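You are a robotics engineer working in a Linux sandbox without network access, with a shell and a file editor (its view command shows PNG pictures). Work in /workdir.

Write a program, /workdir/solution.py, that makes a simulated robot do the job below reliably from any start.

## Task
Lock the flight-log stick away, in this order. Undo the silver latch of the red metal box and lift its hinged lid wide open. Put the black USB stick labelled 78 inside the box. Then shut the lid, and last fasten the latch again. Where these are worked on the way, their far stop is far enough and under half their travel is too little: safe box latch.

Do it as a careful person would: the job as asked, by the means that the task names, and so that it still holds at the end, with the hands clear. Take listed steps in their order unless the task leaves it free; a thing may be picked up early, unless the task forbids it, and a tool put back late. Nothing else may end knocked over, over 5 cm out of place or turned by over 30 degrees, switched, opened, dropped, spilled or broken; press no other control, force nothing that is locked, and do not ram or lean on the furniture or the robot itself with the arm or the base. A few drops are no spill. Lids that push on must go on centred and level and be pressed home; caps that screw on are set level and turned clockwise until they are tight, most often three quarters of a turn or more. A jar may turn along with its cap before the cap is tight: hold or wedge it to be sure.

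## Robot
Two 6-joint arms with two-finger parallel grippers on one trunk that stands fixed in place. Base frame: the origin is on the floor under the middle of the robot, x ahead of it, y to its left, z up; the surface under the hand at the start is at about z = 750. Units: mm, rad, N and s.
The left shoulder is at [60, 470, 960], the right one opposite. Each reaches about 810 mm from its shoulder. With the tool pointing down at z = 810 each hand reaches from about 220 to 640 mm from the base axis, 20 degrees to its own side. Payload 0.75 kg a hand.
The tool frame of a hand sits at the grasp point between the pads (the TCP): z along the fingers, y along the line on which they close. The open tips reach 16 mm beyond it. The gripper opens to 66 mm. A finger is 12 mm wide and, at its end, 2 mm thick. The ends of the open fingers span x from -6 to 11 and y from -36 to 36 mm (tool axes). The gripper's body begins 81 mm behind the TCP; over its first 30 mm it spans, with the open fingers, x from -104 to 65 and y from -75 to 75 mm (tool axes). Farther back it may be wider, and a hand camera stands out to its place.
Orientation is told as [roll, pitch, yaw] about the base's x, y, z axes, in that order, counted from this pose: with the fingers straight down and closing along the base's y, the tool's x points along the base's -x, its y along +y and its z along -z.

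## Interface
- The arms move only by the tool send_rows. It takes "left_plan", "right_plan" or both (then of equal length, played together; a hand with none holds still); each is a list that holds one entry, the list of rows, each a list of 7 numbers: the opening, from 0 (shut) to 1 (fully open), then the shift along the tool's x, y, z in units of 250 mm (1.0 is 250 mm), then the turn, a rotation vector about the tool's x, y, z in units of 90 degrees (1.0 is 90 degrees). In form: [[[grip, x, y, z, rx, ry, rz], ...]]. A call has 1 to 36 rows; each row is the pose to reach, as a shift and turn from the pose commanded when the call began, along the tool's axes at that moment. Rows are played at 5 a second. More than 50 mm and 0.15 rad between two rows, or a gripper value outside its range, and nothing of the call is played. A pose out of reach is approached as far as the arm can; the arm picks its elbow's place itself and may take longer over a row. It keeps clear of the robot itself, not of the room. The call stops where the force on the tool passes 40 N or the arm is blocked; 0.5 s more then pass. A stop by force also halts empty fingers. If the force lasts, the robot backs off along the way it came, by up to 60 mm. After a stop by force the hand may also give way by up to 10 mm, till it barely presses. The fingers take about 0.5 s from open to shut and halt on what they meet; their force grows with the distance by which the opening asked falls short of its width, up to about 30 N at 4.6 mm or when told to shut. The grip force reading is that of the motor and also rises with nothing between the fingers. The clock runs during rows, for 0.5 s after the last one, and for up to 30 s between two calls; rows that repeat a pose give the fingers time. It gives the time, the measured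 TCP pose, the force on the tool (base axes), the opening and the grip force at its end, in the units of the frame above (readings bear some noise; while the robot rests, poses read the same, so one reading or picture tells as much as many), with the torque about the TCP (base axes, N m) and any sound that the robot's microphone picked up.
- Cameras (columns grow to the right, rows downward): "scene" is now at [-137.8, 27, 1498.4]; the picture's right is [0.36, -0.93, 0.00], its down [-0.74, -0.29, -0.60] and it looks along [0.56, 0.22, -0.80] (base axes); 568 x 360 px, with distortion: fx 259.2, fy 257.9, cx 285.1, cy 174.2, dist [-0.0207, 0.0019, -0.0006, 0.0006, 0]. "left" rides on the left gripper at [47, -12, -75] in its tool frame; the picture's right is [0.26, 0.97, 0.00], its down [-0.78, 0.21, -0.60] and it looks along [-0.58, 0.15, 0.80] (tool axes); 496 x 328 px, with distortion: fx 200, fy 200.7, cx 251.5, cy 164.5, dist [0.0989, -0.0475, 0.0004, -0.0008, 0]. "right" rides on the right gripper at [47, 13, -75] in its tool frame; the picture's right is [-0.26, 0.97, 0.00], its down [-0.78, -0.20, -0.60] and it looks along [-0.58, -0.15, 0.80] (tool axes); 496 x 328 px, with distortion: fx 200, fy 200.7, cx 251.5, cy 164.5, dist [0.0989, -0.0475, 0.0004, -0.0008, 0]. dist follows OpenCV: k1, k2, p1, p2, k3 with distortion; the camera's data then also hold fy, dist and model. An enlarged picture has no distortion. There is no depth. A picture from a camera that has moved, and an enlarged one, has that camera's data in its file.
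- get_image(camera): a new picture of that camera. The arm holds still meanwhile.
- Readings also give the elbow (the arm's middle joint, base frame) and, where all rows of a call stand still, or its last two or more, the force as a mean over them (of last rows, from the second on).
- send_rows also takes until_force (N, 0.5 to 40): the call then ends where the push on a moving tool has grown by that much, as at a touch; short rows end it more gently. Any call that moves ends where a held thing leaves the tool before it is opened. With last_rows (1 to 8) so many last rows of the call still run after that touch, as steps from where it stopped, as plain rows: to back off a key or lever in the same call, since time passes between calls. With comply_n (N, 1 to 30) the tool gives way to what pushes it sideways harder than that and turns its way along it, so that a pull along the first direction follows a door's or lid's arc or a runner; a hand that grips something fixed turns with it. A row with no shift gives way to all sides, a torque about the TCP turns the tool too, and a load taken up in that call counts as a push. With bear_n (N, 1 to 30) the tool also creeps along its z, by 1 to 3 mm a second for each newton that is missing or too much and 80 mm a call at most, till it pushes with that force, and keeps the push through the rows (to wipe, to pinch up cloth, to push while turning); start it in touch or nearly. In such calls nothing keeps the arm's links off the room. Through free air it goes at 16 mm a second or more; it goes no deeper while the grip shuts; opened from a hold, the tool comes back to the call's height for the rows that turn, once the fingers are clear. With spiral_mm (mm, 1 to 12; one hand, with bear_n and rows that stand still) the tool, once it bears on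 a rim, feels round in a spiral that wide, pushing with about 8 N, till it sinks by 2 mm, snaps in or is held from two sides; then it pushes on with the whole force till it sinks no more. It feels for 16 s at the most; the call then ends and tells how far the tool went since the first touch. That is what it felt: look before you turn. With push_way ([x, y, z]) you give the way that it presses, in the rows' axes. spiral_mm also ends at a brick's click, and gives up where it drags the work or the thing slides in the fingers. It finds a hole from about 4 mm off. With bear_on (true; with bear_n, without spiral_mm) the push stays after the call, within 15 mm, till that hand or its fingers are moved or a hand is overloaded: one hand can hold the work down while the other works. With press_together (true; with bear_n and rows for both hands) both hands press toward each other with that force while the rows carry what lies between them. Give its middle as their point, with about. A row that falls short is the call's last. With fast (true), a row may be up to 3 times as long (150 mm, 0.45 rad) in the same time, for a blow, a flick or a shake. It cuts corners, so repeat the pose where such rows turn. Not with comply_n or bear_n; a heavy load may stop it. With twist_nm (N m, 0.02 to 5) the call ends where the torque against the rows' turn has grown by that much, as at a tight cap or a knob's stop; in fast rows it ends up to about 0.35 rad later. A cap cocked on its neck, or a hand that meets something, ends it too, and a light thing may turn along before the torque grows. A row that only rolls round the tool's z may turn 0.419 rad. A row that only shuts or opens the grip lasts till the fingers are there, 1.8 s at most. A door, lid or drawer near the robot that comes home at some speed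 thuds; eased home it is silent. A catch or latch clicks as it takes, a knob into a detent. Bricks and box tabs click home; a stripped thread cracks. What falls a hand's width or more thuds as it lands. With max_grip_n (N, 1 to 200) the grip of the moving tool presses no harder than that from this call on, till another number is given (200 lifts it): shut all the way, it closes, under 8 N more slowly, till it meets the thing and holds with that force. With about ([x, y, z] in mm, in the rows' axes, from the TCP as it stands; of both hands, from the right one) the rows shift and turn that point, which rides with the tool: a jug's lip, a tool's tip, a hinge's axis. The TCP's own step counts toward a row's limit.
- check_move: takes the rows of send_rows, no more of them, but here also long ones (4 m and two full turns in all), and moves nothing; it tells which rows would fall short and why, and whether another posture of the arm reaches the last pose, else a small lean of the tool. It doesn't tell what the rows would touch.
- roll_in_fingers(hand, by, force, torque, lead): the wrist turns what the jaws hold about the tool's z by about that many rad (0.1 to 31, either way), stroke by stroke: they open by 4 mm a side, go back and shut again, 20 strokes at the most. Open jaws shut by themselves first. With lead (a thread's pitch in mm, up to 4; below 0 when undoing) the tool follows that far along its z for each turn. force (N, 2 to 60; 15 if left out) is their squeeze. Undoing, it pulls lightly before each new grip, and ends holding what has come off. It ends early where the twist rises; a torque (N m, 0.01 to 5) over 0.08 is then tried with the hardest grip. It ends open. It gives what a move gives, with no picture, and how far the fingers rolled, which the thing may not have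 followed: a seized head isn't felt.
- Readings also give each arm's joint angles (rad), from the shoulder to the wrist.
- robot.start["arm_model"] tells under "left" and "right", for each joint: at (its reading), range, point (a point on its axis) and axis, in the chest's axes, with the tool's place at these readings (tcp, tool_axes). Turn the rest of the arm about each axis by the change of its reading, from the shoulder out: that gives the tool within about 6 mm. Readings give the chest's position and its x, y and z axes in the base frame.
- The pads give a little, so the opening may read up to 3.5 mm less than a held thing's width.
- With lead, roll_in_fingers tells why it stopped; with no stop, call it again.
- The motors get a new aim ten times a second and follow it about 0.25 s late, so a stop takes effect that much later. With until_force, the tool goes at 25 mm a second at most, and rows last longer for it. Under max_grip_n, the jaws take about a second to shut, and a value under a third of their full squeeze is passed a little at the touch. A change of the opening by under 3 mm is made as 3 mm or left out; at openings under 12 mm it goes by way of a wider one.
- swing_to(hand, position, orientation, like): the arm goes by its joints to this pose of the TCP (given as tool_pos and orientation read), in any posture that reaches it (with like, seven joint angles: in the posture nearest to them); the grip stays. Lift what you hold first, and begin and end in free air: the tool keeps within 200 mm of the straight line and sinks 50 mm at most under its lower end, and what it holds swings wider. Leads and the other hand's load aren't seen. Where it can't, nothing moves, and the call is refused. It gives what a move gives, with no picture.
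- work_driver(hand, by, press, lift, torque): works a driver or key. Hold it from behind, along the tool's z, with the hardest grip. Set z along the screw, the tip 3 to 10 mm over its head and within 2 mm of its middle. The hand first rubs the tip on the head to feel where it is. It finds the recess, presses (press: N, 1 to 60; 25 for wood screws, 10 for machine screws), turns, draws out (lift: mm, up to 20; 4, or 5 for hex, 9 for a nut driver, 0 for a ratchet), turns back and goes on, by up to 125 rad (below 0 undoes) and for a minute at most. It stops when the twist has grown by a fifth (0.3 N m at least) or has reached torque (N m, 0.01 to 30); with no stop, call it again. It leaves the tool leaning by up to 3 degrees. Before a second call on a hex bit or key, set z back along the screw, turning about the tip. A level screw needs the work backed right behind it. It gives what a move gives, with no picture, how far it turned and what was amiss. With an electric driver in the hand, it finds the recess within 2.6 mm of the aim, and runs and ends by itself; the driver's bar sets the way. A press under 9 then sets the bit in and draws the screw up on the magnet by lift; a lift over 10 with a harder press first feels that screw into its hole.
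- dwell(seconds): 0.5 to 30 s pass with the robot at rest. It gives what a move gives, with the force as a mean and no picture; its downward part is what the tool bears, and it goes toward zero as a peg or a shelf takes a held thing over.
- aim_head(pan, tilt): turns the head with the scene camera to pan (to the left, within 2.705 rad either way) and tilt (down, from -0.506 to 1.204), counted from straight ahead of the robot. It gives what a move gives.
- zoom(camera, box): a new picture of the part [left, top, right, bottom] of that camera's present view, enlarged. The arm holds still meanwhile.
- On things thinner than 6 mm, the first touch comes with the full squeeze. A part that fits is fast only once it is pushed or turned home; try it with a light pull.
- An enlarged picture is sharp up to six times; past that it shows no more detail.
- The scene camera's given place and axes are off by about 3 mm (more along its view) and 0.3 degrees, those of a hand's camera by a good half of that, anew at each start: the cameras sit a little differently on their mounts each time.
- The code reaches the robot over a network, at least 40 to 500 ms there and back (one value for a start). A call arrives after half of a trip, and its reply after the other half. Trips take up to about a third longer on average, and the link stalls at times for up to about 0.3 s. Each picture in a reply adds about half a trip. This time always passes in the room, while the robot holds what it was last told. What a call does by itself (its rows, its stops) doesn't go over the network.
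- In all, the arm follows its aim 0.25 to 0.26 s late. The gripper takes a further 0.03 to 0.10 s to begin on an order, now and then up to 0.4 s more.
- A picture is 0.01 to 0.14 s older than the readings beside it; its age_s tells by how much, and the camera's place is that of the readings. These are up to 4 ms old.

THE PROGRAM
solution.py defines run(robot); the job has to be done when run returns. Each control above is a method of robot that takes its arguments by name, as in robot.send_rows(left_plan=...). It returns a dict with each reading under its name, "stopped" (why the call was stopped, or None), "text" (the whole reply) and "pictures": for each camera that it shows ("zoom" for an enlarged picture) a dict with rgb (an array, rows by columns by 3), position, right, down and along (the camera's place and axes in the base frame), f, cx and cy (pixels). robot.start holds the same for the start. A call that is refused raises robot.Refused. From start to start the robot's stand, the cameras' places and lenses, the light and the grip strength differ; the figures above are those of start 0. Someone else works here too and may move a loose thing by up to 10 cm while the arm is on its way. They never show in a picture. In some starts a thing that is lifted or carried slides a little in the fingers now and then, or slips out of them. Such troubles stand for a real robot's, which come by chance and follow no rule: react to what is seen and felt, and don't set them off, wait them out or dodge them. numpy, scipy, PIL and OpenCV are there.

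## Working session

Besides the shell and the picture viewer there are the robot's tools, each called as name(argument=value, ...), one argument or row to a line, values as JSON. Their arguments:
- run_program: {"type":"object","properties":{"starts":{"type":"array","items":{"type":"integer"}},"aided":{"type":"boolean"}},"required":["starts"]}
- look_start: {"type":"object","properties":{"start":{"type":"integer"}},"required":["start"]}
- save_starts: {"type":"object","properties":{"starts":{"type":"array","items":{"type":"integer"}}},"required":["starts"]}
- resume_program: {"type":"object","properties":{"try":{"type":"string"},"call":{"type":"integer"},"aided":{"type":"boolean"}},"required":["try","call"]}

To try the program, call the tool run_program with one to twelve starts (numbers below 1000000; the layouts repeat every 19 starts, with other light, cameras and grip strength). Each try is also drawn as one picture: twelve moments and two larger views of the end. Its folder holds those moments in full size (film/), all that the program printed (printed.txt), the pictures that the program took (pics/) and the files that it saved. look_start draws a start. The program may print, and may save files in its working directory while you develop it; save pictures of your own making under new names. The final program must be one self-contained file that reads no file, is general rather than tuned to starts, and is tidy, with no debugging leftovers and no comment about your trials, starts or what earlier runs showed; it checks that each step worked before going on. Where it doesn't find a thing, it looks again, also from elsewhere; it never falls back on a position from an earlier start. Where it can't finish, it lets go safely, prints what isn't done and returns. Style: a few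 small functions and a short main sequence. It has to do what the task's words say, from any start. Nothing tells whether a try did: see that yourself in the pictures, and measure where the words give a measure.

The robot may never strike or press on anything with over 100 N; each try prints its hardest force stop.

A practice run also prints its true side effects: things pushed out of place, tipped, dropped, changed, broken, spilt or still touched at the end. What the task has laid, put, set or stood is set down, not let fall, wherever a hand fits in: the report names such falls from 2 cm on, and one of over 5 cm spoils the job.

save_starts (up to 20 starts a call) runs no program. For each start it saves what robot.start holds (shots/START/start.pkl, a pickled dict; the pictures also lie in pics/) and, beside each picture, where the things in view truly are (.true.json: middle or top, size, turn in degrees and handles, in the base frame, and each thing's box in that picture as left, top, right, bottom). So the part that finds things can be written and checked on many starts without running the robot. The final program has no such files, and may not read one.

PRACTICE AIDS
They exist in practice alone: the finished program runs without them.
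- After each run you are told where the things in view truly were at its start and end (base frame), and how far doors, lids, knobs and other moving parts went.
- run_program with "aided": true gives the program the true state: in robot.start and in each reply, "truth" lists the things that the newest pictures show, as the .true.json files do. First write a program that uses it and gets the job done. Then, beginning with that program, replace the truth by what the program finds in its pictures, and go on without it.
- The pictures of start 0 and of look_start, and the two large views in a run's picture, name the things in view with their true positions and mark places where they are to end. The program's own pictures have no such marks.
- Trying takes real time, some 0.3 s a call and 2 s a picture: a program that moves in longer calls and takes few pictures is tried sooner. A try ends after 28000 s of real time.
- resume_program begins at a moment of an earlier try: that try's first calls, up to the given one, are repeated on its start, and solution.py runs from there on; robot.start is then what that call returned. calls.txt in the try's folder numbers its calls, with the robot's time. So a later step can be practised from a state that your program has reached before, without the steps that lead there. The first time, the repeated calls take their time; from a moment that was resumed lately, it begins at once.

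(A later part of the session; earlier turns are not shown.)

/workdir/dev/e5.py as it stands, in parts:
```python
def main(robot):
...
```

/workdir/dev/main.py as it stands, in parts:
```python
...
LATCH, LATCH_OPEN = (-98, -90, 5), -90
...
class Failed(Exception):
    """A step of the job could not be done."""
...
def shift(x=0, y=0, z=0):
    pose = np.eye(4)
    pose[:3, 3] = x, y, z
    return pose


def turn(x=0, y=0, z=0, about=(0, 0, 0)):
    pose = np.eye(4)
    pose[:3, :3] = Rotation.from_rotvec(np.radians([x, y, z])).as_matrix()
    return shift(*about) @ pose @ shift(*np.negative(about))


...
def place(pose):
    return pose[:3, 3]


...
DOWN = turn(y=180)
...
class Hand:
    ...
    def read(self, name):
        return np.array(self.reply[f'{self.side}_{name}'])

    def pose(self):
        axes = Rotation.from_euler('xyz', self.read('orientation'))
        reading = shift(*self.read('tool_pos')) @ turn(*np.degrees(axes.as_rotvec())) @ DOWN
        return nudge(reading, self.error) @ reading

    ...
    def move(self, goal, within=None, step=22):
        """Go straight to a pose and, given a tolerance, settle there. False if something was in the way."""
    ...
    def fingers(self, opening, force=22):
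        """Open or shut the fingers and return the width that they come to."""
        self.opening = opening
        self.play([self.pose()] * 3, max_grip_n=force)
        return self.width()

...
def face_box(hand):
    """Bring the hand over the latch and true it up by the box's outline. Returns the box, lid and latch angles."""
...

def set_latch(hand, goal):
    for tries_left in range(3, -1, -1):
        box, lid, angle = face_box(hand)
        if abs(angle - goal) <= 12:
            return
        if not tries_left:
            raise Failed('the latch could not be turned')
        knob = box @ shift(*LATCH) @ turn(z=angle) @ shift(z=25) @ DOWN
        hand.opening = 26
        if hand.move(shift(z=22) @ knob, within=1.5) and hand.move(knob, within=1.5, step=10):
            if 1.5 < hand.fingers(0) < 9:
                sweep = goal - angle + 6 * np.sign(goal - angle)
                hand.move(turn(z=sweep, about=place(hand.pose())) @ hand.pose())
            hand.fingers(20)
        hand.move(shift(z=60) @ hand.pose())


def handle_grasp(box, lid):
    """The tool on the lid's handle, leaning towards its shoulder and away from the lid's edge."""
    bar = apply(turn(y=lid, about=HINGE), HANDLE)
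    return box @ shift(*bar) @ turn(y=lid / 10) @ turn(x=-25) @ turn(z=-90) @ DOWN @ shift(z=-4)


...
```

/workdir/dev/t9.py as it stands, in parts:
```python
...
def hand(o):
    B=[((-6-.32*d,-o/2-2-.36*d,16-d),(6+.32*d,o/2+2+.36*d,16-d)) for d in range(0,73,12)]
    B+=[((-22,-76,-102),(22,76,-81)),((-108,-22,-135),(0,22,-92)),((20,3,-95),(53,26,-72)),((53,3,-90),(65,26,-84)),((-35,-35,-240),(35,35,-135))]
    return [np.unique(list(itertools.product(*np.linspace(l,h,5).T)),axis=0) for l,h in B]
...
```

View /tmp/m.png

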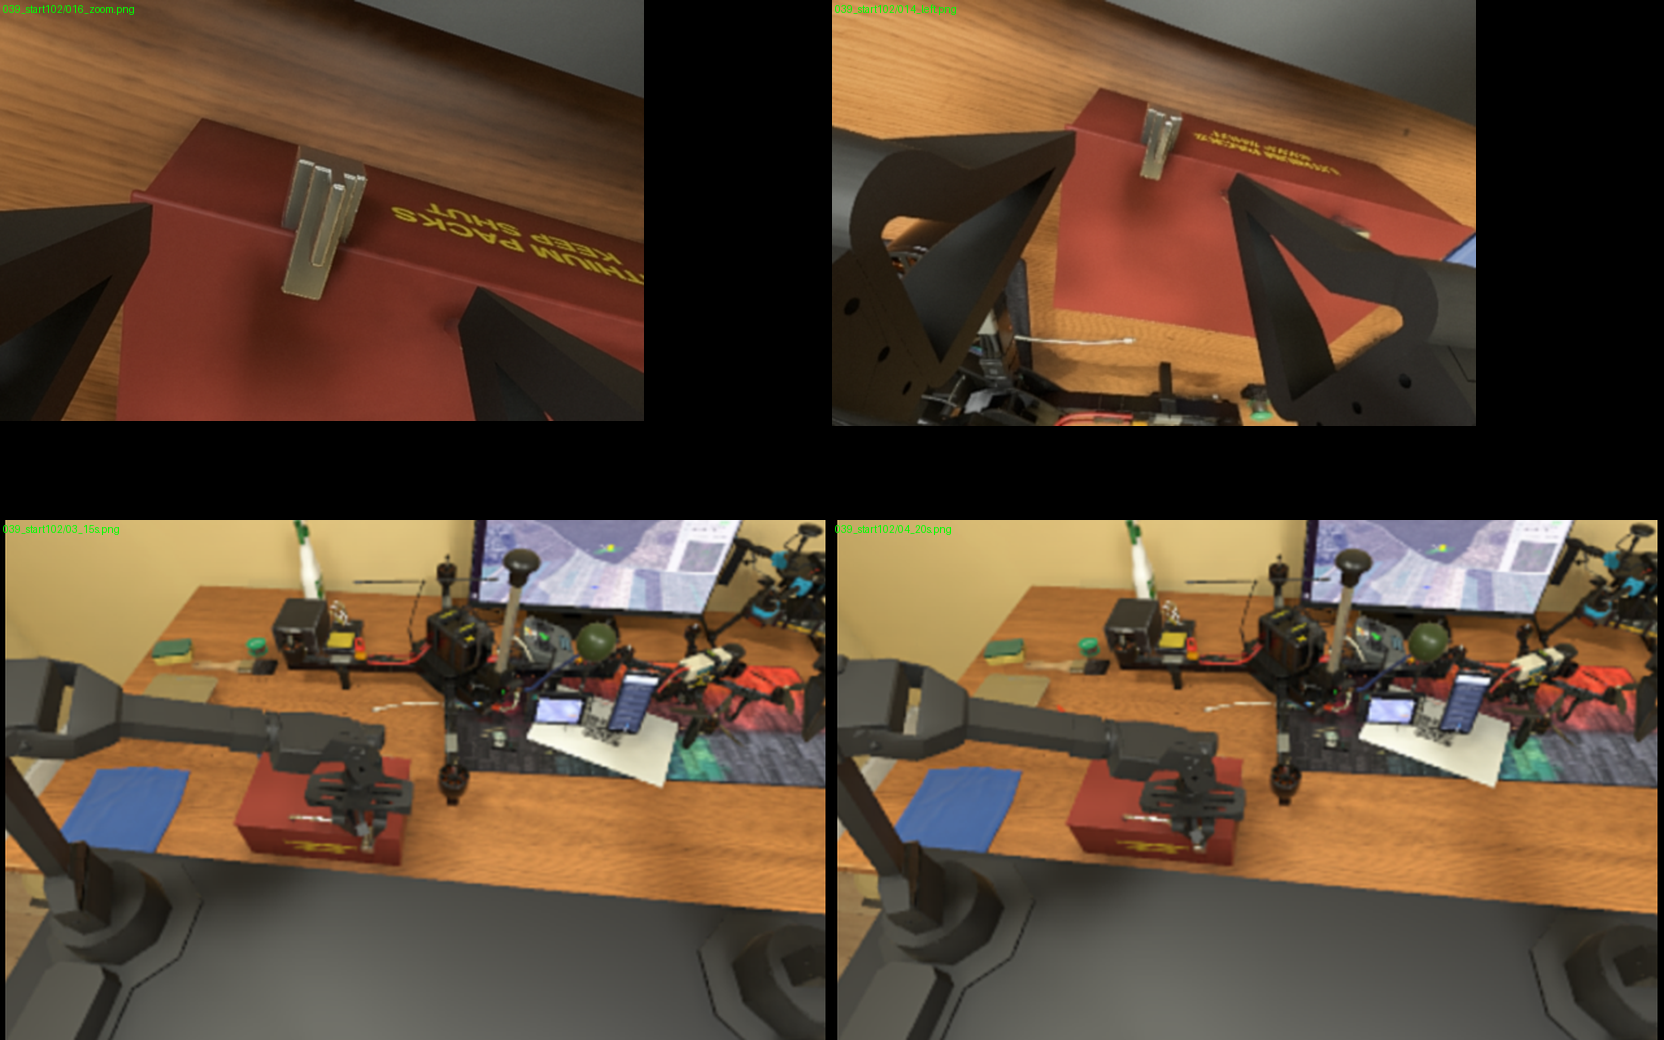

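```bash
cd /workdir; python3 - <<'E'
s=open('dev/main.py').read()
old=s[s.index("def set_latch"):s.index("def handle_grasp")]
new='''def set_latch(hand, goal):
    """Turn the latch by its thin fin, or by the wider tongue under it. Each try grips at another height."""
    for height in (25, 20, 30, None):
        box, lid, angle = face_box(hand)
        if abs(angle - goal) <= 12:
            return
        if height is None:
            raise Failed('the latch could not be turned')
        knob = box @ shift(*LATCH) @ turn(z=angle) @ shift(z=height) @ DOWN
        hand.opening = 26
        if hand.move(shift(z=22) @ knob, within=1.5) and hand.move(knob, within=1.5, step=10):
            if 1.5 < hand.fingers(0) < 14:
                sweep = goal - angle + 6 * np.sign(goal - angle)
                hand.move(turn(z=sweep, about=place(hand.pose())) @ hand.pose())
            hand.fingers(24)
        hand.move(shift(z=60) @ hand.pose())


'''
s=s.replace(old,new); open('dev/main.py','w').write(s)
E
sed -n '/ 5[89] /,/12[0-9] /p' runs/039_start108/log.txt | grep -v 'None (\|  fit ' | cut -c1-150 | head -75
```

```text
 59     find_face lab [ 542.9 -106.6  761.    86.2] (0.1s)
 59     true_up [ 8.8 -6.7 -2.8  0.3 -0.7 -0. ] (0.0s)
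 60 r 80.0 n2 [ 503. -181.  808.] e [ 0.2 -0.1  1.6] 0.4 F [-10  -6   5] w 66.0 
 62     find_face lab [ 552.7 -112.2  761.    86.4] (0.1s)
 62     true_up [ 7.6 -8.8 -5.   1.  -1.4 -0. ] (0.0s)
 63 r 81.4 n2 [ 524. -173.  797.] e [0.1 0.3 0.4] 0.2 F [-10  -5   6] w 66.0 
 65     close_in 2 (0.4s)
 66 r 82.9 n3 [ 525. -172.  776.] e [-0.2  0.1 -0.2] 0.3 F [-11  -7   7] w 66.0 
 67 r 85.1 n8 [ 547. -133.  768.] e [ 1.3 -0.6  0.1] 0.3 F [-7 -5  6] w 66.0 
 68 r 86.7 n5 [ 548. -131.  760.] e [ 0.3  1.3 -7.7] 0.3 F [-13  -8  11] w 66.0 
 69 r 90.7 n3 [ 544. -126.  760.] e [-3.4  5.8 -0.2] 0.5 F [-14  -6   9] w 0.0 
 70 r 93.1 n3 [ 547. -128.  760.] e [ 3.  -2.6  0.4] 0.5 F [-5  0  7] w 66.0 
 71 r 94.7 n5 [ 526. -172.  764.] e [ 0.2 -3.8 -4.5] 0.5 F [ 13   7 -11] w 66.0 
 72 r 95.7 n2 [ 523. -174.  797.] e [-0.9 -0.7  0.5] 0.4 F [ 12   8 -10] w 66.0 
 73 r 98.7 n12 [ 304. -251.  893.] e [-1.2 -1.6 -7.3] 0.8 F [12  5 -6] w 66.0 
 73     fetch False (2.6s)
 74 r 99.9 n3 [ 301. -252.  939.] e [-2.6 -0.8 -0.5] 0.6 F [  1   3 -10] w 66.0 
 75 r 105.1 n23 [ 277. -452. 1115.] e [-2.9 -2.  -4.5] 1.2 F [ 3  2 -7] w 66.0 
 77     find_face lab [581.9 -39.4 761.   84.2] (0.7s)
 80     find_box [323.9 217.9 850.    0.6] lid 100.0 (0.1s)
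 80     best_grasp [581.3 -45.1 756. ] in stick [-5.8 -0.  -5. ] head 48 lean 38 (2.0s)
 81 r 115.0 n25 [ 308. -253.  899.] e [ 3.1 -3.3 -0.7] 1.5 F [ 2 -2  6] w 66.0 
 82 r 118.0 n12 [ 505. -116.  813.] e [ 0.3 -2.6 -0.5] 0.8 F [-9 -5  7] w 66.0 
 84     find_face lab [580.  -43.8 761.   83.8] (0.1s)
 84     true_up [ 9.4 -6.1 -2.4  1.  -0.8  0.3] (0.0s)
 85 r 119.3 n2 [ 525. -100.  805.] e [ 0.5  1.  -0.4] 0.2 F [-10  -6   7] w 66.0 
 87     find_face lab [581.2 -40.4 761.   84.3] (0.1s)
 87     true_up [ 9.5 -6.1  0.5  0.6 -0.2  0.2] (0.0s)
 88 r 120.6 n2 [544. -87. 797.] e [ 0.3  0.1 -0.2] 0.4 F [-11  -7   8] w 66.0 
 90     find_face lab [581.8 -41.2 761.   84.4] (0.1s)
 90     true_up [ 8.8 -5.2  3.9 -0.4  0.2 -0.1] (0.0s)
 90     close_in 3 (0.4s)
 91 r 122.2 n3 [547. -86. 777.] e [ 2.  -0.2  0.4] 0.2 F [-14 -10   6] w 66.0 
 92 r 124.5 n8 [571. -55. 768.] e [-4.1 -2.3 -0.8] 0.7 F [17 14 -4] w 65.8 stopped in row 8 (right hand): the force on the tool passed its limit at 40
 93 r 125.5 n2 [572. -54. 771.] e [-2.8 -1.1  2.9] 1.5 F [-20 -15   2] w 65.8 
 94 r 127.2 n5 [573. -52. 772.] e [1.  1.1 0.4] 0.9 F [-4 -2  3] w 65.5 stopped in row 5 (right hand): the force on the tool passed its limit at 40 N 
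 95 r 128.4 n3 [573. -53. 772.] e [ 0.5 -0.4  0.3] 0.3 F [-9 -8  1] w 40.8 
 96 r 130.7 n3 [568. -46. 774.] e [-5.9  7.3  1.6] 0.7 F [-5  0  0] w 65.0 
 97 r 132.2 n5 [546. -85. 789.] e [ 7.2 -5.3  6.9] 1.2 F [ 16  11 -10] w 65.8 
 98 r 133.2 n2 [544. -86. 796.] e [-0.   1.2 -1.2] 1.6 F [ 12   8 -12] w 65.8 
 99 r 136.7 n14 [ 302. -252.  889.] e [ -2.3  -1.9 -11.3] 1.2 F [ 8  8 -1] w 65.8 
 99     fetch False (2.5s)
100 r 137.9 n3 [ 300. -251.  939.] e [-2.3  0.8 -0.9] 1.0 F [  1   3 -10] w 65.8 
101 r 143.6 n25 [ 277. -453. 1115.] e [-3.4 -2.7 -5.3] 1.0 F [ 2  2 -7] w 65.8 
103     find_face lab [579.4 -35.9 761.   78.7] (0.7s)
106     find_box [324.1 217.8 850.    0.7] lid 100.0 (0.1s)
106     best_grasp [566.2 -44.3 756. ] in stick [-10.8  11.2  -5. ] head 49 lean 42 (2.1s)
107 r 153.6 n25 [ 310. -252.  902.] e [ 5.2 -2.1  2.3] 1.7 F [ 2 -1  2] w 65.8 
108 r 156.6 n12 [ 491. -117.  812.] e [-0.1 -2.4 -2.1] 0.6 F [-10  -7   6] w 65.8 
109 r 157.6 n2 [ 492. -115.  813.] e [ 1.5  0.1 -0.9] 0.3 F [-5 -4 -1] w 65.8 
111     find_face lab [585.9 -31.  761.   78.9] (0.1s)
111     true_up [ 6.8 -6.1 -2.8  0.2 -0.   0.3] (0.0s)
112 r 158.9 n2 [ 509. -100.  806.] e [-0.9  0.7  1.4] 0.6 F [-9 -9  6] w 65.8 
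114     find_face lab [578.9 -36.6 761.   79. ] (0.1s)
114     true_up [ 7.1 -5.8 -2.8  0.3  0.   0.2] (0.0s)
115 r 160.3 n2 [528. -87. 795.] e [-0.9  0.8 -0.8] 0.3 F [-10  -8   8] w 65.8 
117     find_face lab [578.6 -36.6 761.   78.9] (0.1s)
117     true_up [ 7.4 -6.2 -0.7  0.1  0.6  0.2] (0.0s)
117     close_in 3 (0.4s)
118 r 161.9 n3 [531. -87. 777.] e [ 1.5 -1.   1.4] 0.8 F [-10  -5   9] w 65.8 
119 r 164.1 n8 [559. -53. 767.] e [-0.4 -0.2 -1.3] 0.8 F [-14 -11   6] w 65.8 
120 r 165.7 n5 [559. -51. 763.] e [-0.2  1.3 -3.9] 0.3 F [-14 -10  13] w 65.8 
```

```bash
cd /workdir; cat dev/main.py dev/dbg.py > solution.py; cat > dev/un.sh <<'E'
for d in "$@"; do echo "$(basename $d): $(grep -E 'False|stopped|thud|close_in None' $d/log.txt | sed 's/\(.\{4\}\).*stopped.*/\1STOP/; s/\(.\{4\}\).*thud/\1THUD/; s/(.*s)//; s/  */ /g' | tr '\n' ';') L $(grep -E 'latch_angle|find_face (lab|bla) \[' $d/log.txt | sed 's/(.*s)//; s/  */ /g' | awk '/latch/{printf "%s ",$3} /find_face/{f=$0} END{print "|",f}') $(cat $d/printed.txt)"; done
E
```

```text
(no output)
```

run_program(
  starts=[102,110,111,112,113,114,115,116,117,133,136,139],
  aided=false,
)

```text
start 102: the program ran to its end; ended at 231 s after 165 calls; force stops 0; side effects: none; picture: runs/040_start102/film.png
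truly, at the start (base frame, mm): safe box latch middle [227.0, 130.0, 861.0], turned to 0.0 degrees (shut 0.0, open 90.0); safe box lid middle [318.0, 220.0, 853.0], turned to -0.0 degrees (shut 0.0, open 100.0); usb stick middle [544.0, -105.0, 758.0], turned -4.0 degrees; aisle side propeller middle [551.0, -490.0, 870.0], turned -90.0 degrees; aisle side small motor middle [557.0, -506.0, 857.0], turned to 0.0 degrees (shut 0.0, open 360.0); battery safe box middle [309.0, 220.0, 802.0], turned -90.0 degrees; propeller nut middle [359.0, -3.0, 907.0], turned -90.0 degrees
truly, at the end (base frame, mm): safe box latch middle [234.0, 132.0, 861.0], turned to -0.0 degrees (shut 0.0, open 90.0); safe box lid middle [326.0, 221.0, 853.0], turned to -0.0 degrees (shut 0.0, open 100.0); battery safe box middle [317.0, 221.0, 802.0], turned -91.0 degrees; aisle side propeller middle [551.0, -490.0, 870.0], turned -90.0 degrees; aisle side small motor middle [557.0, -506.0, 857.0], turned to 0.0 degrees (shut 0.0, open 360.0); microfibre cloth middle [303.0, 648.0, 753.0], its own corners [[189.0, 744.0, 753.0], [204.0, 540.0, 753.0], [410.0, 555.0, 753.0], [394.0, 759.0, 754.0]], 100% lying open; blue parts tray middle [495.0, 370.0, 759.0], turned -90.0 degrees
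truly, parts that move: safe box latch turns from 0 (shut) to 90 (open) degrees: 0 at the start, 0 to 90 on the way, -0 at the end; safe box lid turns from 0 (shut) to 100 (open) degrees: -0 at the start, -0 to 100 on the way, -0 at the end; aisle side small motor turns from 0 (shut) to 360 (open) degrees: 0 at the start, 0 to 0 on the way, 0 at the end; aisle side heavy motor turns from 0 (shut) to 360 (open) degrees: -0 at the start, -0 to -0 on the way, -0 at the end; outer heavy motor turns from 0 (shut) to 360 (open) degrees: -0 at the start, -0 to -0 on the way, -0 at the end; inner whip aerial turns from 0 (shut) to 75 (open) degrees: -0 at the start, -0 to -0 on the way, -0 at the end; outer whip aerial turns from 0 (shut) to 75 (open) degrees: -0 at the start, -0 to -0 on the way, -0 at the end; inner heavy motor turns from 0 (shut) to 360 (open) degrees: -0 at the start, -0 to -0 on the way, -0 at the end

start 110: the program ran to its end; ended at 290 s after 167 calls; force stops 0; side effects: none; picture: runs/040_start110/film.png
truly, at the start (base frame, mm): safe box latch middle [227.0, 80.0, 861.0], turned to 0.0 degrees (shut 0.0, open 90.0); safe box lid middle [318.0, 170.0, 853.0], turned to -0.0 degrees (shut 0.0, open 100.0); usb stick middle [544.0, -155.0, 758.0], turned -4.0 degrees; battery safe box middle [309.0, 170.0, 802.0], turned -90.0 degrees; aisle side propeller middle [551.0, -540.0, 870.0], turned -90.0 degrees; aisle side small motor middle [557.0, -556.0, 857.0], turned to 0.0 degrees (shut 0.0, open 360.0); propeller nut middle [359.0, -53.0, 907.0], turned -90.0 degrees; blue parts tray middle [495.0, 320.0, 759.0], turned -90.0 degrees; aisle side heavy motor middle [359.0, -53.0, 860.0], turned to -0.0 degrees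 (shut 0.0, open 360.0); yellow parts tray middle [495.0, 180.0, 759.0], turned -90.0 degrees
truly, at the end (base frame, mm): safe box latch middle [223.0, 79.0, 861.0], turned to -0.0 degrees (shut 0.0, open 90.0); safe box lid middle [313.0, 170.0, 853.0], turned to -0.0 degrees (shut 0.0, open 100.0); aisle side propeller middle [551.0, -540.0, 870.0], turned -90.0 degrees; microfibre cloth middle [303.0, 598.0, 753.0], its own corners [[189.0, 694.0, 753.0], [204.0, 490.0, 753.0], [410.0, 505.0, 753.0], [394.0, 709.0, 754.0]], 100% lying open; aisle side small motor middle [557.0, -556.0, 857.0], turned to 0.0 degrees (shut 0.0, open 360.0); battery safe box middle [304.0, 170.0, 802.0], turned -89.0 degrees; blue parts tray middle [495.0, 320.0, 759.0], turned -90.0 degrees
truly, parts that move: safe box latch turns from 0 (shut) to 90 (open) degrees: 0 at the start, 0 to 90 on the way, -0 at the end; safe box lid turns from 0 (shut) to 100 (open) degrees: -0 at the start, -0 to 100 on the way, -0 at the end; aisle side small motor turns from 0 (shut) to 360 (open) degrees: 0 at the start, 0 to 0 on the way, 0 at the end; aisle side heavy motor turns from 0 (shut) to 360 (open) degrees: -0 at the start, -0 to -0 on the way, -0 at the end; outer heavy motor turns from 0 (shut) to 360 (open) degrees: -0 at the start, -0 to -0 on the way, -0 at the end; inner whip aerial turns from 0 (shut) to 75 (open) degrees: -0 at the start, -0 to -0 on the way, -0 at the end; outer whip aerial turns from 0 (shut) to 75 (open) degrees: -0 at the start, -0 to -0 on the way, -0 at the end; inner heavy motor turns from 0 (shut) to 360 (open) degrees: -0 at the start, -0 to -0 on the way, -0 at the end

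start 111: the program ran to its end; ended at 246 s after 174 calls; force stops 0; side effects: none; picture: runs/040_start111/film.png
truly, at the start (base frame, mm): safe box latch middle [227.0, 80.0, 861.0], turned to 0.0 degrees (shut 0.0, open 90.0); safe box lid middle [318.0, 170.0, 853.0], turned to -0.0 degrees (shut 0.0, open 100.0); usb stick middle [544.0, -155.0, 758.0], turned -4.0 degrees; battery safe box middle [309.0, 170.0, 802.0], turned -90.0 degrees; aisle side propeller middle [551.0, -540.0, 870.0], turned -90.0 degrees; blue parts tray middle [495.0, 320.0, 759.0], turned -90.0 degrees; aisle side small motor middle [557.0, -556.0, 857.0], turned to 0.0 degrees (shut 0.0, open 360.0); yellow parts tray middle [495.0, 180.0, 759.0], turned -90.0 degrees; propeller nut middle [359.0, -53.0, 907.0], turned -90.0 degrees; outer heavy motor middle [704.0, 337.0, 860.0], turned to -0.0 degrees (shut 0.0, open 360.0); broken propeller middle [568.0, 453.0, 754.0], turned -70.0 degrees
truly, at the end (base frame, mm): safe box latch middle [225.0, 85.0, 861.0], turned to -0.0 degrees (shut 0.0, open 90.0); safe box lid middle [318.0, 173.0, 853.0], turned to -0.0 degrees (shut 0.0, open 100.0); aisle side propeller middle [551.0, -540.0, 870.0], turned -90.0 degrees; microfibre cloth middle [303.0, 598.0, 753.0], its own corners [[189.0, 694.0, 753.0], [204.0, 490.0, 753.0], [410.0, 505.0, 753.0], [394.0, 709.0, 754.0]], 100% lying open; aisle side small motor middle [557.0, -556.0, 857.0], turned to 0.0 degrees (shut 0.0, open 360.0); battery safe box middle [309.0, 173.0, 802.0], turned -91.0 degrees; blue parts tray middle [495.0, 320.0, 759.0], turned -90.0 degrees
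truly, parts that move: safe box latch turns from 0 (shut) to 90 (open) degrees: 0 at the start, 0 to 90 on the way, -0 at the end; safe box lid turns from 0 (shut) to 100 (open) degrees: -0 at the start, -0 to 100 on the way, -0 at the end; aisle side small motor turns from 0 (shut) to 360 (open) degrees: 0 at the start, 0 to 0 on the way, 0 at the end; outer heavy motor turns from 0 (shut) to 360 (open) degrees: -0 at the start, -0 to -0 on the way, -0 at the end; aisle side heavy motor turns from 0 (shut) to 360 (open) degrees: -0 at the start, -0 to -0 on the way, 0 at the end; inner whip aerial turns from 0 (shut) to 75 (open) degrees: -0 at the start, -0 to -0 on the way, -0 at the end; outer whip aerial turns from 0 (shut) to 75 (open) degrees: -0 at the start, -0 to -0 on the way, -0 at the end; inner heavy motor turns from 0 (shut) to 360 (open) degrees: -0 at the start, -0 to -0 on the way, 0 at the end

start 112: the program ran to its end; ended at 230 s after 161 calls; force stops 0; side effects: none; picture: runs/040_start112/film.png
truly, at the start (base frame, mm): safe box latch middle [227.0, 80.0, 861.0], turned to 0.0 degrees (shut 0.0, open 90.0); safe box lid middle [318.0, 170.0, 853.0], turned to -0.0 degrees (shut 0.0, open 100.0); usb stick middle [544.0, -155.0, 758.0], turned -4.0 degrees; battery safe box middle [309.0, 170.0, 802.0], turned -90.0 degrees; aisle side propeller middle [551.0, -540.0, 870.0], turned -90.0 degrees; aisle side small motor middle [557.0, -556.0, 857.0], turned to 0.0 degrees (shut 0.0, open 360.0); propeller nut middle [359.0, -53.0, 907.0], turned -90.0 degrees; blue parts tray middle [495.0, 320.0, 759.0], turned -90.0 degrees; yellow parts tray middle [495.0, 180.0, 759.0], turned -90.0 degrees; aisle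 side heavy motor middle [359.0, -53.0, 860.0], turned to -0.0 degrees (shut 0.0, open 360.0)
truly, at the end (base frame, mm): safe box latch middle [217.0, 83.0, 861.0], turned to -0.0 degrees (shut 0.0, open 90.0); safe box lid middle [309.0, 171.0, 853.0], turned to -0.0 degrees (shut 0.0, open 100.0); aisle side propeller middle [551.0, -540.0, 870.0], turned -90.0 degrees; aisle side small motor middle [557.0, -556.0, 857.0], turned to 0.0 degrees (shut 0.0, open 360.0); microfibre cloth middle [303.0, 598.0, 753.0], its own corners [[189.0, 694.0, 753.0], [204.0, 490.0, 753.0], [410.0, 505.0, 753.0], [394.0, 709.0, 754.0]], 100% lying open; battery safe box middle [300.0, 171.0, 802.0], turned -91.0 degrees
truly, parts that move: safe box latch turns from 0 (shut) to 90 (open) degrees: 0 at the start, 0 to 90 on the way, -0 at the end; safe box lid turns from 0 (shut) to 100 (open) degrees: -0 at the start, -0 to 100 on the way, -0 at the end; aisle side small motor turns from 0 (shut) to 360 (open) degrees: 0 at the start, 0 to 0 on the way, 0 at the end; aisle side heavy motor turns from 0 (shut) to 360 (open) degrees: -0 at the start, -0 to -0 on the way, -0 at the end; outer heavy motor turns from 0 (shut) to 360 (open) degrees: -0 at the start, -0 to -0 on the way, -0 at the end; inner whip aerial turns from 0 (shut) to 75 (open) degrees: -0 at the start, -0 to -0 on the way, -0 at the end; outer whip aerial turns from 0 (shut) to 75 (open) degrees: -0 at the start, -0 to -0 on the way, -0 at the end; inner heavy motor turns from 0 (shut) to 360 (open) degrees: -0 at the start, -0 to -0 on the way, -0 at the end

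start 113: the program ran to its end; ended at 236 s after 165 calls; force stops 0; side effects: none; picture: runs/040_start113/film.png
truly, at the start (base frame, mm): safe box latch middle [227.0, 80.0, 861.0], turned to 0.0 degrees (shut 0.0, open 90.0); safe box lid middle [318.0, 170.0, 853.0], turned to -0.0 degrees (shut 0.0, open 100.0); usb stick middle [544.0, -155.0, 758.0], turned -4.0 degrees; battery safe box middle [309.0, 170.0, 802.0], turned -90.0 degrees; propeller nut middle [359.0, -53.0, 907.0], turned -90.0 degrees; aisle side heavy motor middle [359.0, -53.0, 860.0], turned to -0.0 degrees (shut 0.0, open 360.0); aisle side propeller middle [551.0, -540.0, 870.0], turned -90.0 degrees; aisle side small motor middle [557.0, -556.0, 857.0], turned to 0.0 degrees (shut 0.0, open 360.0); yellow parts tray middle [495.0, 180.0, 759.0], turned -90.0 degrees; blue parts tray middle [495.0, 320.0, 759.0], turned -90.0 degrees
truly, at the end (base frame, mm): safe box latch middle [234.0, 76.0, 861.0], turned to -0.0 degrees (shut 0.0, open 90.0); safe box lid middle [325.0, 166.0, 853.0], turned to -0.0 degrees (shut 0.0, open 100.0); aisle side propeller middle [551.0, -540.0, 870.0], turned -90.0 degrees; aisle side small motor middle [557.0, -556.0, 857.0], turned to 0.0 degrees (shut 0.0, open 360.0); microfibre cloth middle [303.0, 598.0, 753.0], its own corners [[189.0, 694.0, 753.0], [204.0, 490.0, 753.0], [410.0, 505.0, 753.0], [394.0, 709.0, 754.0]], 100% lying open; battery safe box middle [316.0, 166.0, 802.0], turned -90.0 degrees
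truly, parts that move: safe box latch turns from 0 (shut) to 90 (open) degrees: 0 at the start, 0 to 90 on the way, -0 at the end; safe box lid turns from 0 (shut) to 100 (open) degrees: -0 at the start, -0 to 100 on the way, -0 at the end; aisle side heavy motor turns from 0 (shut) to 360 (open) degrees: -0 at the start, -0 to -0 on the way, -0 at the end; aisle side small motor turns from 0 (shut) to 360 (open) degrees: 0 at the start, 0 to 0 on the way, 0 at the end; outer heavy motor turns from 0 (shut) to 360 (open) degrees: -0 at the start, -0 to -0 on the way, -0 at the end; inner whip aerial turns from 0 (shut) to 75 (open) degrees: -0 at the start, -0 to -0 on the way, -0 at the end; outer whip aerial turns from 0 (shut) to 75 (open) degrees: -0 at the start, -0 to -0 on the way, -0 at the end; inner heavy motor turns from 0 (shut) to 360 (open) degrees: -0 at the start, -0 to -0 on the way, -0 at the end

start 114: the program ran to its end; ended at 258 s after 159 calls; force stops 0; side effects: none; picture: runs/040_start114/film.png
truly, at the start (base frame, mm): safe box latch middle [277.0, 80.0, 861.0], turned to 0.0 degrees (shut 0.0, open 90.0); safe box lid middle [368.0, 170.0, 853.0], turned to -0.0 degrees (shut 0.0, open 100.0); usb stick middle [594.0, -156.0, 758.0], turned -4.0 degrees; propeller nut middle [409.0, -53.0, 907.0], turned -90.0 degrees; aisle side heavy motor middle [409.0, -53.0, 860.0], turned to -0.0 degrees (shut 0.0, open 360.0); battery safe box middle [360.0, 170.0, 802.0], turned -90.0 degrees; blue parts tray middle [545.0, 320.0, 759.0], turned -90.0 degrees; yellow parts tray middle [545.0, 180.0, 759.0], turned -90.0 degrees
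truly, at the end (base frame, mm): safe box latch middle [279.0, 82.0, 861.0], turned to -0.0 degrees (shut 0.0, open 90.0); safe box lid middle [372.0, 171.0, 853.0], turned to -0.0 degrees (shut 0.0, open 100.0); microfibre cloth middle [353.0, 598.0, 753.0], its own corners [[239.0, 694.0, 753.0], [254.0, 490.0, 753.0], [460.0, 505.0, 753.0], [444.0, 709.0, 754.0]], 100% lying open; aisle side propeller middle [601.0, -540.0, 870.0], turned -90.0 degrees; battery safe box middle [363.0, 171.0, 802.0], turned -91.0 degrees; aisle side small motor middle [607.0, -556.0, 857.0], turned to 0.0 degrees (shut 0.0, open 360.0)
truly, parts that move: safe box latch turns from 0 (shut) to 90 (open) degrees: 0 at the start, 0 to 90 on the way, -0 at the end; safe box lid turns from 0 (shut) to 100 (open) degrees: -0 at the start, -0 to 100 on the way, -0 at the end; aisle side heavy motor turns from 0 (shut) to 360 (open) degrees: -0 at the start, -0 to -0 on the way, -0 at the end; aisle side small motor turns from 0 (shut) to 360 (open) degrees: 0 at the start, 0 to 0 on the way, 0 at the end; outer heavy motor turns from 0 (shut) to 360 (open) degrees: -0 at the start, -0 to -0 on the way, -0 at the end; inner whip aerial turns from 0 (shut) to 75 (open) degrees: -0 at the start, -0 to -0 on the way, -0 at the end; outer whip aerial turns from 0 (shut) to 75 (open) degrees: -0 at the start, -0 to -0 on the way, -0 at the end; inner heavy motor turns from 0 (shut) to 360 (open) degrees: -0 at the start, -0 to -0 on the way, -0 at the end

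start 115: the program ran to its end; ended at 410 s after 227 calls; force stops 0; side effects: none; picture: runs/040_start115/film.png
truly, at the start (base frame, mm): safe box latch middle [227.0, 130.0, 861.0], turned to 0.0 degrees (shut 0.0, open 90.0); safe box lid middle [318.0, 220.0, 853.0], turned to -0.0 degrees (shut 0.0, open 100.0); usb stick middle [544.0, -105.0, 758.0], turned -4.0 degrees; aisle side propeller middle [551.0, -490.0, 870.0], turned -90.0 degrees; aisle side small motor middle [557.0, -506.0, 857.0], turned to 0.0 degrees (shut 0.0, open 360.0); battery safe box middle [309.0, 220.0, 802.0], turned -90.0 degrees; propeller nut middle [359.0, -3.0, 907.0], turned -90.0 degrees
truly, at the end (base frame, mm): safe box latch middle [230.0, 134.0, 861.0], turned to -0.0 degrees (shut 0.0, open 90.0); safe box lid middle [323.0, 222.0, 853.0], turned to -0.0 degrees (shut 0.0, open 100.0); aisle side propeller middle [551.0, -490.0, 870.0], turned -90.0 degrees; battery safe box middle [314.0, 223.0, 802.0], turned -91.0 degrees; aisle side small motor middle [557.0, -506.0, 857.0], turned to 0.0 degrees (shut 0.0, open 360.0); microfibre cloth middle [303.0, 648.0, 753.0], its own corners [[189.0, 744.0, 753.0], [204.0, 540.0, 753.0], [410.0, 555.0, 753.0], [394.0, 759.0, 754.0]], 100% lying open; blue parts tray middle [495.0, 370.0, 759.0], turned -90.0 degrees
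truly, parts that move: safe box latch turns from 0 (shut) to 90 (open) degrees: 0 at the start, 0 to 90 on the way, -0 at the end; safe box lid turns from 0 (shut) to 100 (open) degrees: -0 at the start, -0 to 100 on the way, -0 at the end; aisle side small motor turns from 0 (shut) to 360 (open) degrees: 0 at the start, 0 to 0 on the way, 0 at the end; aisle side heavy motor turns from 0 (shut) to 360 (open) degrees: -0 at the start, -0 to -0 on the way, -0 at the end; outer heavy motor turns from 0 (shut) to 360 (open) degrees: -0 at the start, -0 to -0 on the way, -0 at the end; inner whip aerial turns from 0 (shut) to 75 (open) degrees: -0 at the start, -0 to -0 on the way, -0 at the end; outer whip aerial turns from 0 (shut) to 75 (open) degrees: -0 at the start, -0 to -0 on the way, -0 at the end; inner heavy motor turns from 0 (shut) to 360 (open) degrees: -0 at the start, -0 to -0 on the way, -0 at the end

start 116: the program ran to its end; ended at 321 s after 195 calls; force stops 3, the hardest at 40 N; side effects: none; picture: runs/040_start116/film.png
truly, at the start (base frame, mm): safe box latch middle [227.0, 80.0, 861.0], turned to 0.0 degrees (shut 0.0, open 90.0); safe box lid middle [318.0, 170.0, 853.0], turned to -0.0 degrees (shut 0.0, open 100.0); usb stick middle [544.0, -156.0, 758.0], turned -4.0 degrees; propeller nut middle [359.0, -53.0, 907.0], turned -90.0 degrees; aisle side heavy motor middle [359.0, -53.0, 860.0], turned to -0.0 degrees (shut 0.0, open 360.0); battery safe box middle [310.0, 170.0, 802.0], turned -90.0 degrees; frame standoff middle [479.0, 292.0, 755.0], turned -85.0 degrees; frame standoff middle [481.0, 284.0, 755.0], turned -89.0 degrees; frame standoff middle [487.0, 304.0, 755.0], turned -66.0 degrees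; blue parts tray middle [495.0, 320.0, 759.0], turned -90.0 degrees; frame standoff middle [509.0, 332.0, 755.0], turned -22.0 degrees; yellow parts tray middle [495.0, 180.0, 759.0], turned -90.0 degrees; outer heavy motor middle [704.0, 337.0, 860.0], turned to -0.0 degrees (shut 0.0, open 360.0); broken propeller middle [569.0, 453.0, 754.0], turned -70.0 degrees
truly, at the end (base frame, mm): safe box latch middle [222.0, 84.0, 861.0], turned to -0.0 degrees (shut 0.0, open 90.0); safe box lid middle [314.0, 174.0, 853.0], turned to -0.0 degrees (shut 0.0, open 100.0); aisle side propeller middle [551.0, -540.0, 870.0], turned -90.0 degrees; aisle side small motor middle [557.0, -556.0, 857.0], turned to -0.0 degrees (shut 0.0, open 360.0); microfibre cloth middle [303.0, 598.0, 753.0], its own corners [[189.0, 694.0, 753.0], [204.0, 490.0, 753.0], [410.0, 505.0, 753.0], [394.0, 709.0, 754.0]], 100% lying open; battery safe box middle [305.0, 174.0, 802.0], turned -90.0 degrees; blue parts tray middle [495.0, 320.0, 759.0], turned -90.0 degrees
truly, parts that move: safe box latch turns from 0 (shut) to 90 (open) degrees: 0 at the start, 0 to 90 on the way, -0 at the end; safe box lid turns from 0 (shut) to 100 (open) degrees: -0 at the start, -0 to 100 on the way, -0 at the end; aisle side heavy motor turns from 0 (shut) to 360 (open) degrees: -0 at the start, -0 to -0 on the way, -0 at the end; outer heavy motor turns from 0 (shut) to 360 (open) degrees: -0 at the start, -0 to -0 on the way, -0 at the end; aisle side small motor turns from 0 (shut) to 360 (open) degrees: 0 at the start, 0 to 0 on the way, -0 at the end; inner whip aerial turns from 0 (shut) to 75 (open) degrees: -0 at the start, -0 to -0 on the way, -0 at the end; outer whip aerial turns from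 0 (shut) to 75 (open) degrees: -0 at the start, -0 to -0 on the way, -0 at the end; inner heavy motor turns from 0 (shut) to 360 (open) degrees: -0 at the start, -0 to -0 on the way, 0 at the end

start 117: the program ran to its end; ended at 260 s after 164 calls; force stops 0; side effects: none; picture: runs/040_start117/film.png
truly, at the start (base frame, mm): safe box latch middle [277.0, 80.0, 861.0], turned to 0.0 degrees (shut 0.0, open 90.0); safe box lid middle [368.0, 170.0, 853.0], turned to -0.0 degrees (shut 0.0, open 100.0); usb stick middle [594.0, -155.0, 758.0], turned -4.0 degrees; propeller nut middle [409.0, -53.0, 907.0], turned -90.0 degrees; battery safe box middle [359.0, 170.0, 802.0], turned -90.0 degrees; aisle side heavy motor middle [409.0, -53.0, 860.0], turned to -0.0 degrees (shut 0.0, open 360.0); aisle side propeller middle [601.0, -540.0, 870.0], turned -90.0 degrees; aisle side small motor middle [607.0, -556.0, 857.0], turned to 0.0 degrees (shut 0.0, open 360.0)
truly, at the end (base frame, mm): safe box latch middle [270.0, 79.0, 861.0], turned to -0.0 degrees (shut 0.0, open 90.0); safe box lid middle [361.0, 170.0, 853.0], turned to -0.0 degrees (shut 0.0, open 100.0); microfibre cloth middle [353.0, 598.0, 753.0], its own corners [[239.0, 694.0, 753.0], [254.0, 490.0, 753.0], [460.0, 505.0, 753.0], [444.0, 709.0, 754.0]], 100% lying open; battery safe box middle [352.0, 170.0, 802.0], turned -90.0 degrees; aisle side propeller middle [601.0, -540.0, 870.0], turned -90.0 degrees
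truly, parts that move: safe box latch turns from 0 (shut) to 90 (open) degrees: 0 at the start, 0 to 90 on the way, -0 at the end; safe box lid turns from 0 (shut) to 100 (open) degrees: -0 at the start, -0 to 100 on the way, -0 at the end; aisle side heavy motor turns from 0 (shut) to 360 (open) degrees: -0 at the start, -0 to -0 on the way, -0 at the end; aisle side small motor turns from 0 (shut) to 360 (open) degrees: 0 at the start, 0 to 0 on the way, 0 at the end; outer heavy motor turns from 0 (shut) to 360 (open) degrees: -0 at the start, -0 to -0 on the way, -0 at the end; inner whip aerial turns from 0 (shut) to 75 (open) degrees: -0 at the start, -0 to -0 on the way, -0 at the end; outer whip aerial turns from 0 (shut) to 75 (open) degrees: -0 at the start, -0 to -0 on the way, -0 at the end; inner heavy motor turns from 0 (shut) to 360 (open) degrees: -0 at the start, -0 to -0 on the way, -0 at the end

start 133: the program ran to its end; ended at 233 s after 162 calls; force stops 0; side effects: none; picture: runs/040_start133/film.png
truly, at the start (base frame, mm): safe box latch middle [277.0, 80.0, 861.0], turned to 0.0 degrees (shut 0.0, open 90.0); safe box lid middle [368.0, 170.0, 853.0], turned to -0.0 degrees (shut 0.0, open 100.0); usb stick middle [594.0, -156.0, 758.0], turned -4.0 degrees; propeller nut middle [409.0, -53.0, 907.0], turned -90.0 degrees; aisle side heavy motor middle [409.0, -53.0, 860.0], turned to -0.0 degrees (shut 0.0, open 360.0); battery safe box middle [360.0, 170.0, 802.0], turned -90.0 degrees
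truly, at the end (base frame, mm): safe box latch middle [273.0, 81.0, 861.0], turned to -0.0 degrees (shut 0.0, open 90.0); safe box lid middle [366.0, 169.0, 853.0], turned to -0.0 degrees (shut 0.0, open 100.0); microfibre cloth middle [353.0, 598.0, 753.0], its own corners [[239.0, 694.0, 753.0], [254.0, 490.0, 753.0], [460.0, 505.0, 753.0], [444.0, 709.0, 754.0]], 100% lying open; battery safe box middle [357.0, 169.0, 802.0], turned -91.0 degrees; aisle side propeller middle [601.0, -540.0, 870.0], turned -90.0 degrees
truly, parts that move: safe box latch turns from 0 (shut) to 90 (open) degrees: 0 at the start, 0 to 90 on the way, -0 at the end; safe box lid turns from 0 (shut) to 100 (open) degrees: -0 at the start, -0 to 100 on the way, -0 at the end; aisle side heavy motor turns from 0 (shut) to 360 (open) degrees: -0 at the start, -0 to -0 on the way, -0 at the end; aisle side small motor turns from 0 (shut) to 360 (open) degrees: 0 at the start, 0 to 0 on the way, 0 at the end; outer heavy motor turns from 0 (shut) to 360 (open) degrees: -0 at the start, -0 to -0 on the way, -0 at the end; inner whip aerial turns from 0 (shut) to 75 (open) degrees: -0 at the start, -0 to -0 on the way, -0 at the end; outer whip aerial turns from 0 (shut) to 75 (open) degrees: -0 at the start, -0 to -0 on the way, -0 at the end; inner heavy motor turns from 0 (shut) to 360 (open) degrees: -0 at the start, -0 to -0 on the way, -0 at the end

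start 136: the program ran to its end; ended at 231 s after 159 calls; force stops 0; side effects: none; picture: runs/040_start136/film.png
truly, at the start (base frame, mm): safe box latch middle [277.0, 80.0, 861.0], turned to 0.0 degrees (shut 0.0, open 90.0); safe box lid middle [368.0, 170.0, 853.0], turned to -0.0 degrees (shut 0.0, open 100.0); usb stick middle [594.0, -155.0, 758.0], turned -4.0 degrees; propeller nut middle [409.0, -53.0, 907.0], turned -90.0 degrees; aisle side heavy motor middle [409.0, -53.0, 860.0], turned to -0.0 degrees (shut 0.0, open 360.0); battery safe box middle [359.0, 170.0, 802.0], turned -90.0 degrees
truly, at the end (base frame, mm): safe box latch middle [271.0, 77.0, 861.0], turned to -0.0 degrees (shut 0.0, open 90.0); safe box lid middle [361.0, 168.0, 853.0], turned to -0.0 degrees (shut 0.0, open 100.0); microfibre cloth middle [353.0, 598.0, 753.0], its own corners [[239.0, 694.0, 753.0], [254.0, 490.0, 753.0], [460.0, 505.0, 753.0], [444.0, 709.0, 754.0]], 100% lying open; battery safe box middle [352.0, 168.0, 802.0], turned -89.0 degrees; aisle side propeller middle [601.0, -540.0, 870.0], turned -90.0 degrees
truly, parts that move: safe box latch turns from 0 (shut) to 90 (open) degrees: 0 at the start, 0 to 90 on the way, -0 at the end; safe box lid turns from 0 (shut) to 100 (open) degrees: -0 at the start, -0 to 100 on the way, -0 at the end; aisle side heavy motor turns from 0 (shut) to 360 (open) degrees: -0 at the start, -0 to -0 on the way, -0 at the end; aisle side small motor turns from 0 (shut) to 360 (open) degrees: 0 at the start, 0 to 0 on the way, 0 at the end; outer heavy motor turns from 0 (shut) to 360 (open) degrees: -0 at the start, -0 to -0 on the way, -0 at the end; inner whip aerial turns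 from 0 (shut) to 75 (open) degrees: -0 at the start, -0 to -0 on the way, -0 at the end; outer whip aerial turns from 0 (shut) to 75 (open) degrees: -0 at the start, -0 to -0 on the way, -0 at the end; inner heavy motor turns from 0 (shut) to 360 (open) degrees: -0 at the start, -0 to -0 on the way, -0 at the end

start 139: the program ran to its end; ended at 246 s after 163 calls; force stops 0; side effects: none; picture: runs/040_start139/film.png
truly, at the start (base frame, mm): safe box latch middle [277.0, 80.0, 861.0], turned to 0.0 degrees (shut 0.0, open 90.0); safe box lid middle [368.0, 170.0, 853.0], turned to -0.0 degrees (shut 0.0, open 100.0); usb stick middle [594.0, -156.0, 758.0], turned -4.0 degrees; propeller nut middle [409.0, -53.0, 907.0], turned -90.0 degrees; aisle side heavy motor middle [409.0, -53.0, 860.0], turned to -0.0 degrees (shut 0.0, open 360.0); battery safe box middle [360.0, 170.0, 802.0], turned -90.0 degrees; yellow parts tray middle [545.0, 180.0, 759.0], turned -90.0 degrees
truly, at the end (base frame, mm): safe box latch middle [281.0, 80.0, 861.0], turned to -0.0 degrees (shut 0.0, open 90.0); safe box lid middle [373.0, 169.0, 853.0], turned to -0.0 degrees (shut 0.0, open 100.0); microfibre cloth middle [353.0, 598.0, 753.0], its own corners [[239.0, 694.0, 753.0], [254.0, 490.0, 753.0], [460.0, 505.0, 753.0], [444.0, 709.0, 754.0]], 100% lying open; battery safe box middle [364.0, 169.0, 802.0], turned -90.0 degrees; aisle side propeller middle [601.0, -540.0, 870.0], turned -90.0 degrees; aisle side small motor middle [607.0, -556.0, 857.0], turned to 0.0 degrees (shut 0.0, open 360.0)
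truly, parts that move: safe box latch turns from 0 (shut) to 90 (open) degrees: 0 at the start, 0 to 90 on the way, -0 at the end; safe box lid turns from 0 (shut) to 100 (open) degrees: -0 at the start, -0 to 100 on the way, -0 at the end; aisle side heavy motor turns from 0 (shut) to 360 (open) degrees: -0 at the start, -0 to -0 on the way, -0 at the end; aisle side small motor turns from 0 (shut) to 360 (open) degrees: 0 at the start, 0 to 0 on the way, 0 at the end; outer heavy motor turns from 0 (shut) to 360 (open) degrees: -0 at the start, -0 to -0 on the way, -0 at the end; inner whip aerial turns from 0 (shut) to 75 (open) degrees: -0 at the start, -0 to -0 on the way, -0 at the end; outer whip aerial turns from 0 (shut) to 75 (open) degrees: -0 at the start, -0 to -0 on the way, -0 at the end; inner heavy motor turns from 0 (shut) to 360 (open) degrees: -0 at the start, -0 to -0 on the way, -0 at the end
```

```bash
cd /workdir; bash dev/un.sh runs/040_*
```

```text
040_start102:  L 0 -96 -96 0 | 110 find_face lab [325.7 205.1 761. 90.3]  
040_start110:  L 0 -96 -96 0 | 110 find_face lab [311.1 128.8 761. 90. ]  
040_start111:  65 close_in None ; 66 fetch False ; L -4 -92 -94 -4 | 122 find_face lab [315.2 153.5 761. 88.6]  
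040_start112:  L 0 -96 -96 0 | 107 find_face lab [317.6 145.4 761. 89.6]  
040_start113:  L 0 -96 -96 0 | 110 find_face lab [327.4 148.5 761. 90.7]  
040_start114:  L 2 -94 -92 2 | 104 find_face lab [368.4 152.1 761. 90.1]  
040_start115: 105 hand_over False ; L 0 -94 -94 0 | 171 find_face lab [320.2 204.5 761. 88.9]  
040_start116:  76 fetch False ; 96 STOP; 97 STOP; 98 STOP; L -4 -96 -92 2 | 135 find_face lab [314.7 168.2 761. 87.6]  
040_start117:  L 2 -92 -98 -4 | 108 find_face lab [371.7 138.4 761. 89.7]  
040_start133:  L 0 -96 -96 4 | 107 find_face lab [372.5 142.7 761. 89.2]  
040_start136:  L -4 -92 -92 0 | 105 find_face lab [370.4 147.2 761. 89.7]  
040_start139:  L 0 -96 -94 0 | 109 find_face lab [377. 153.9 761. 90.1]  
```

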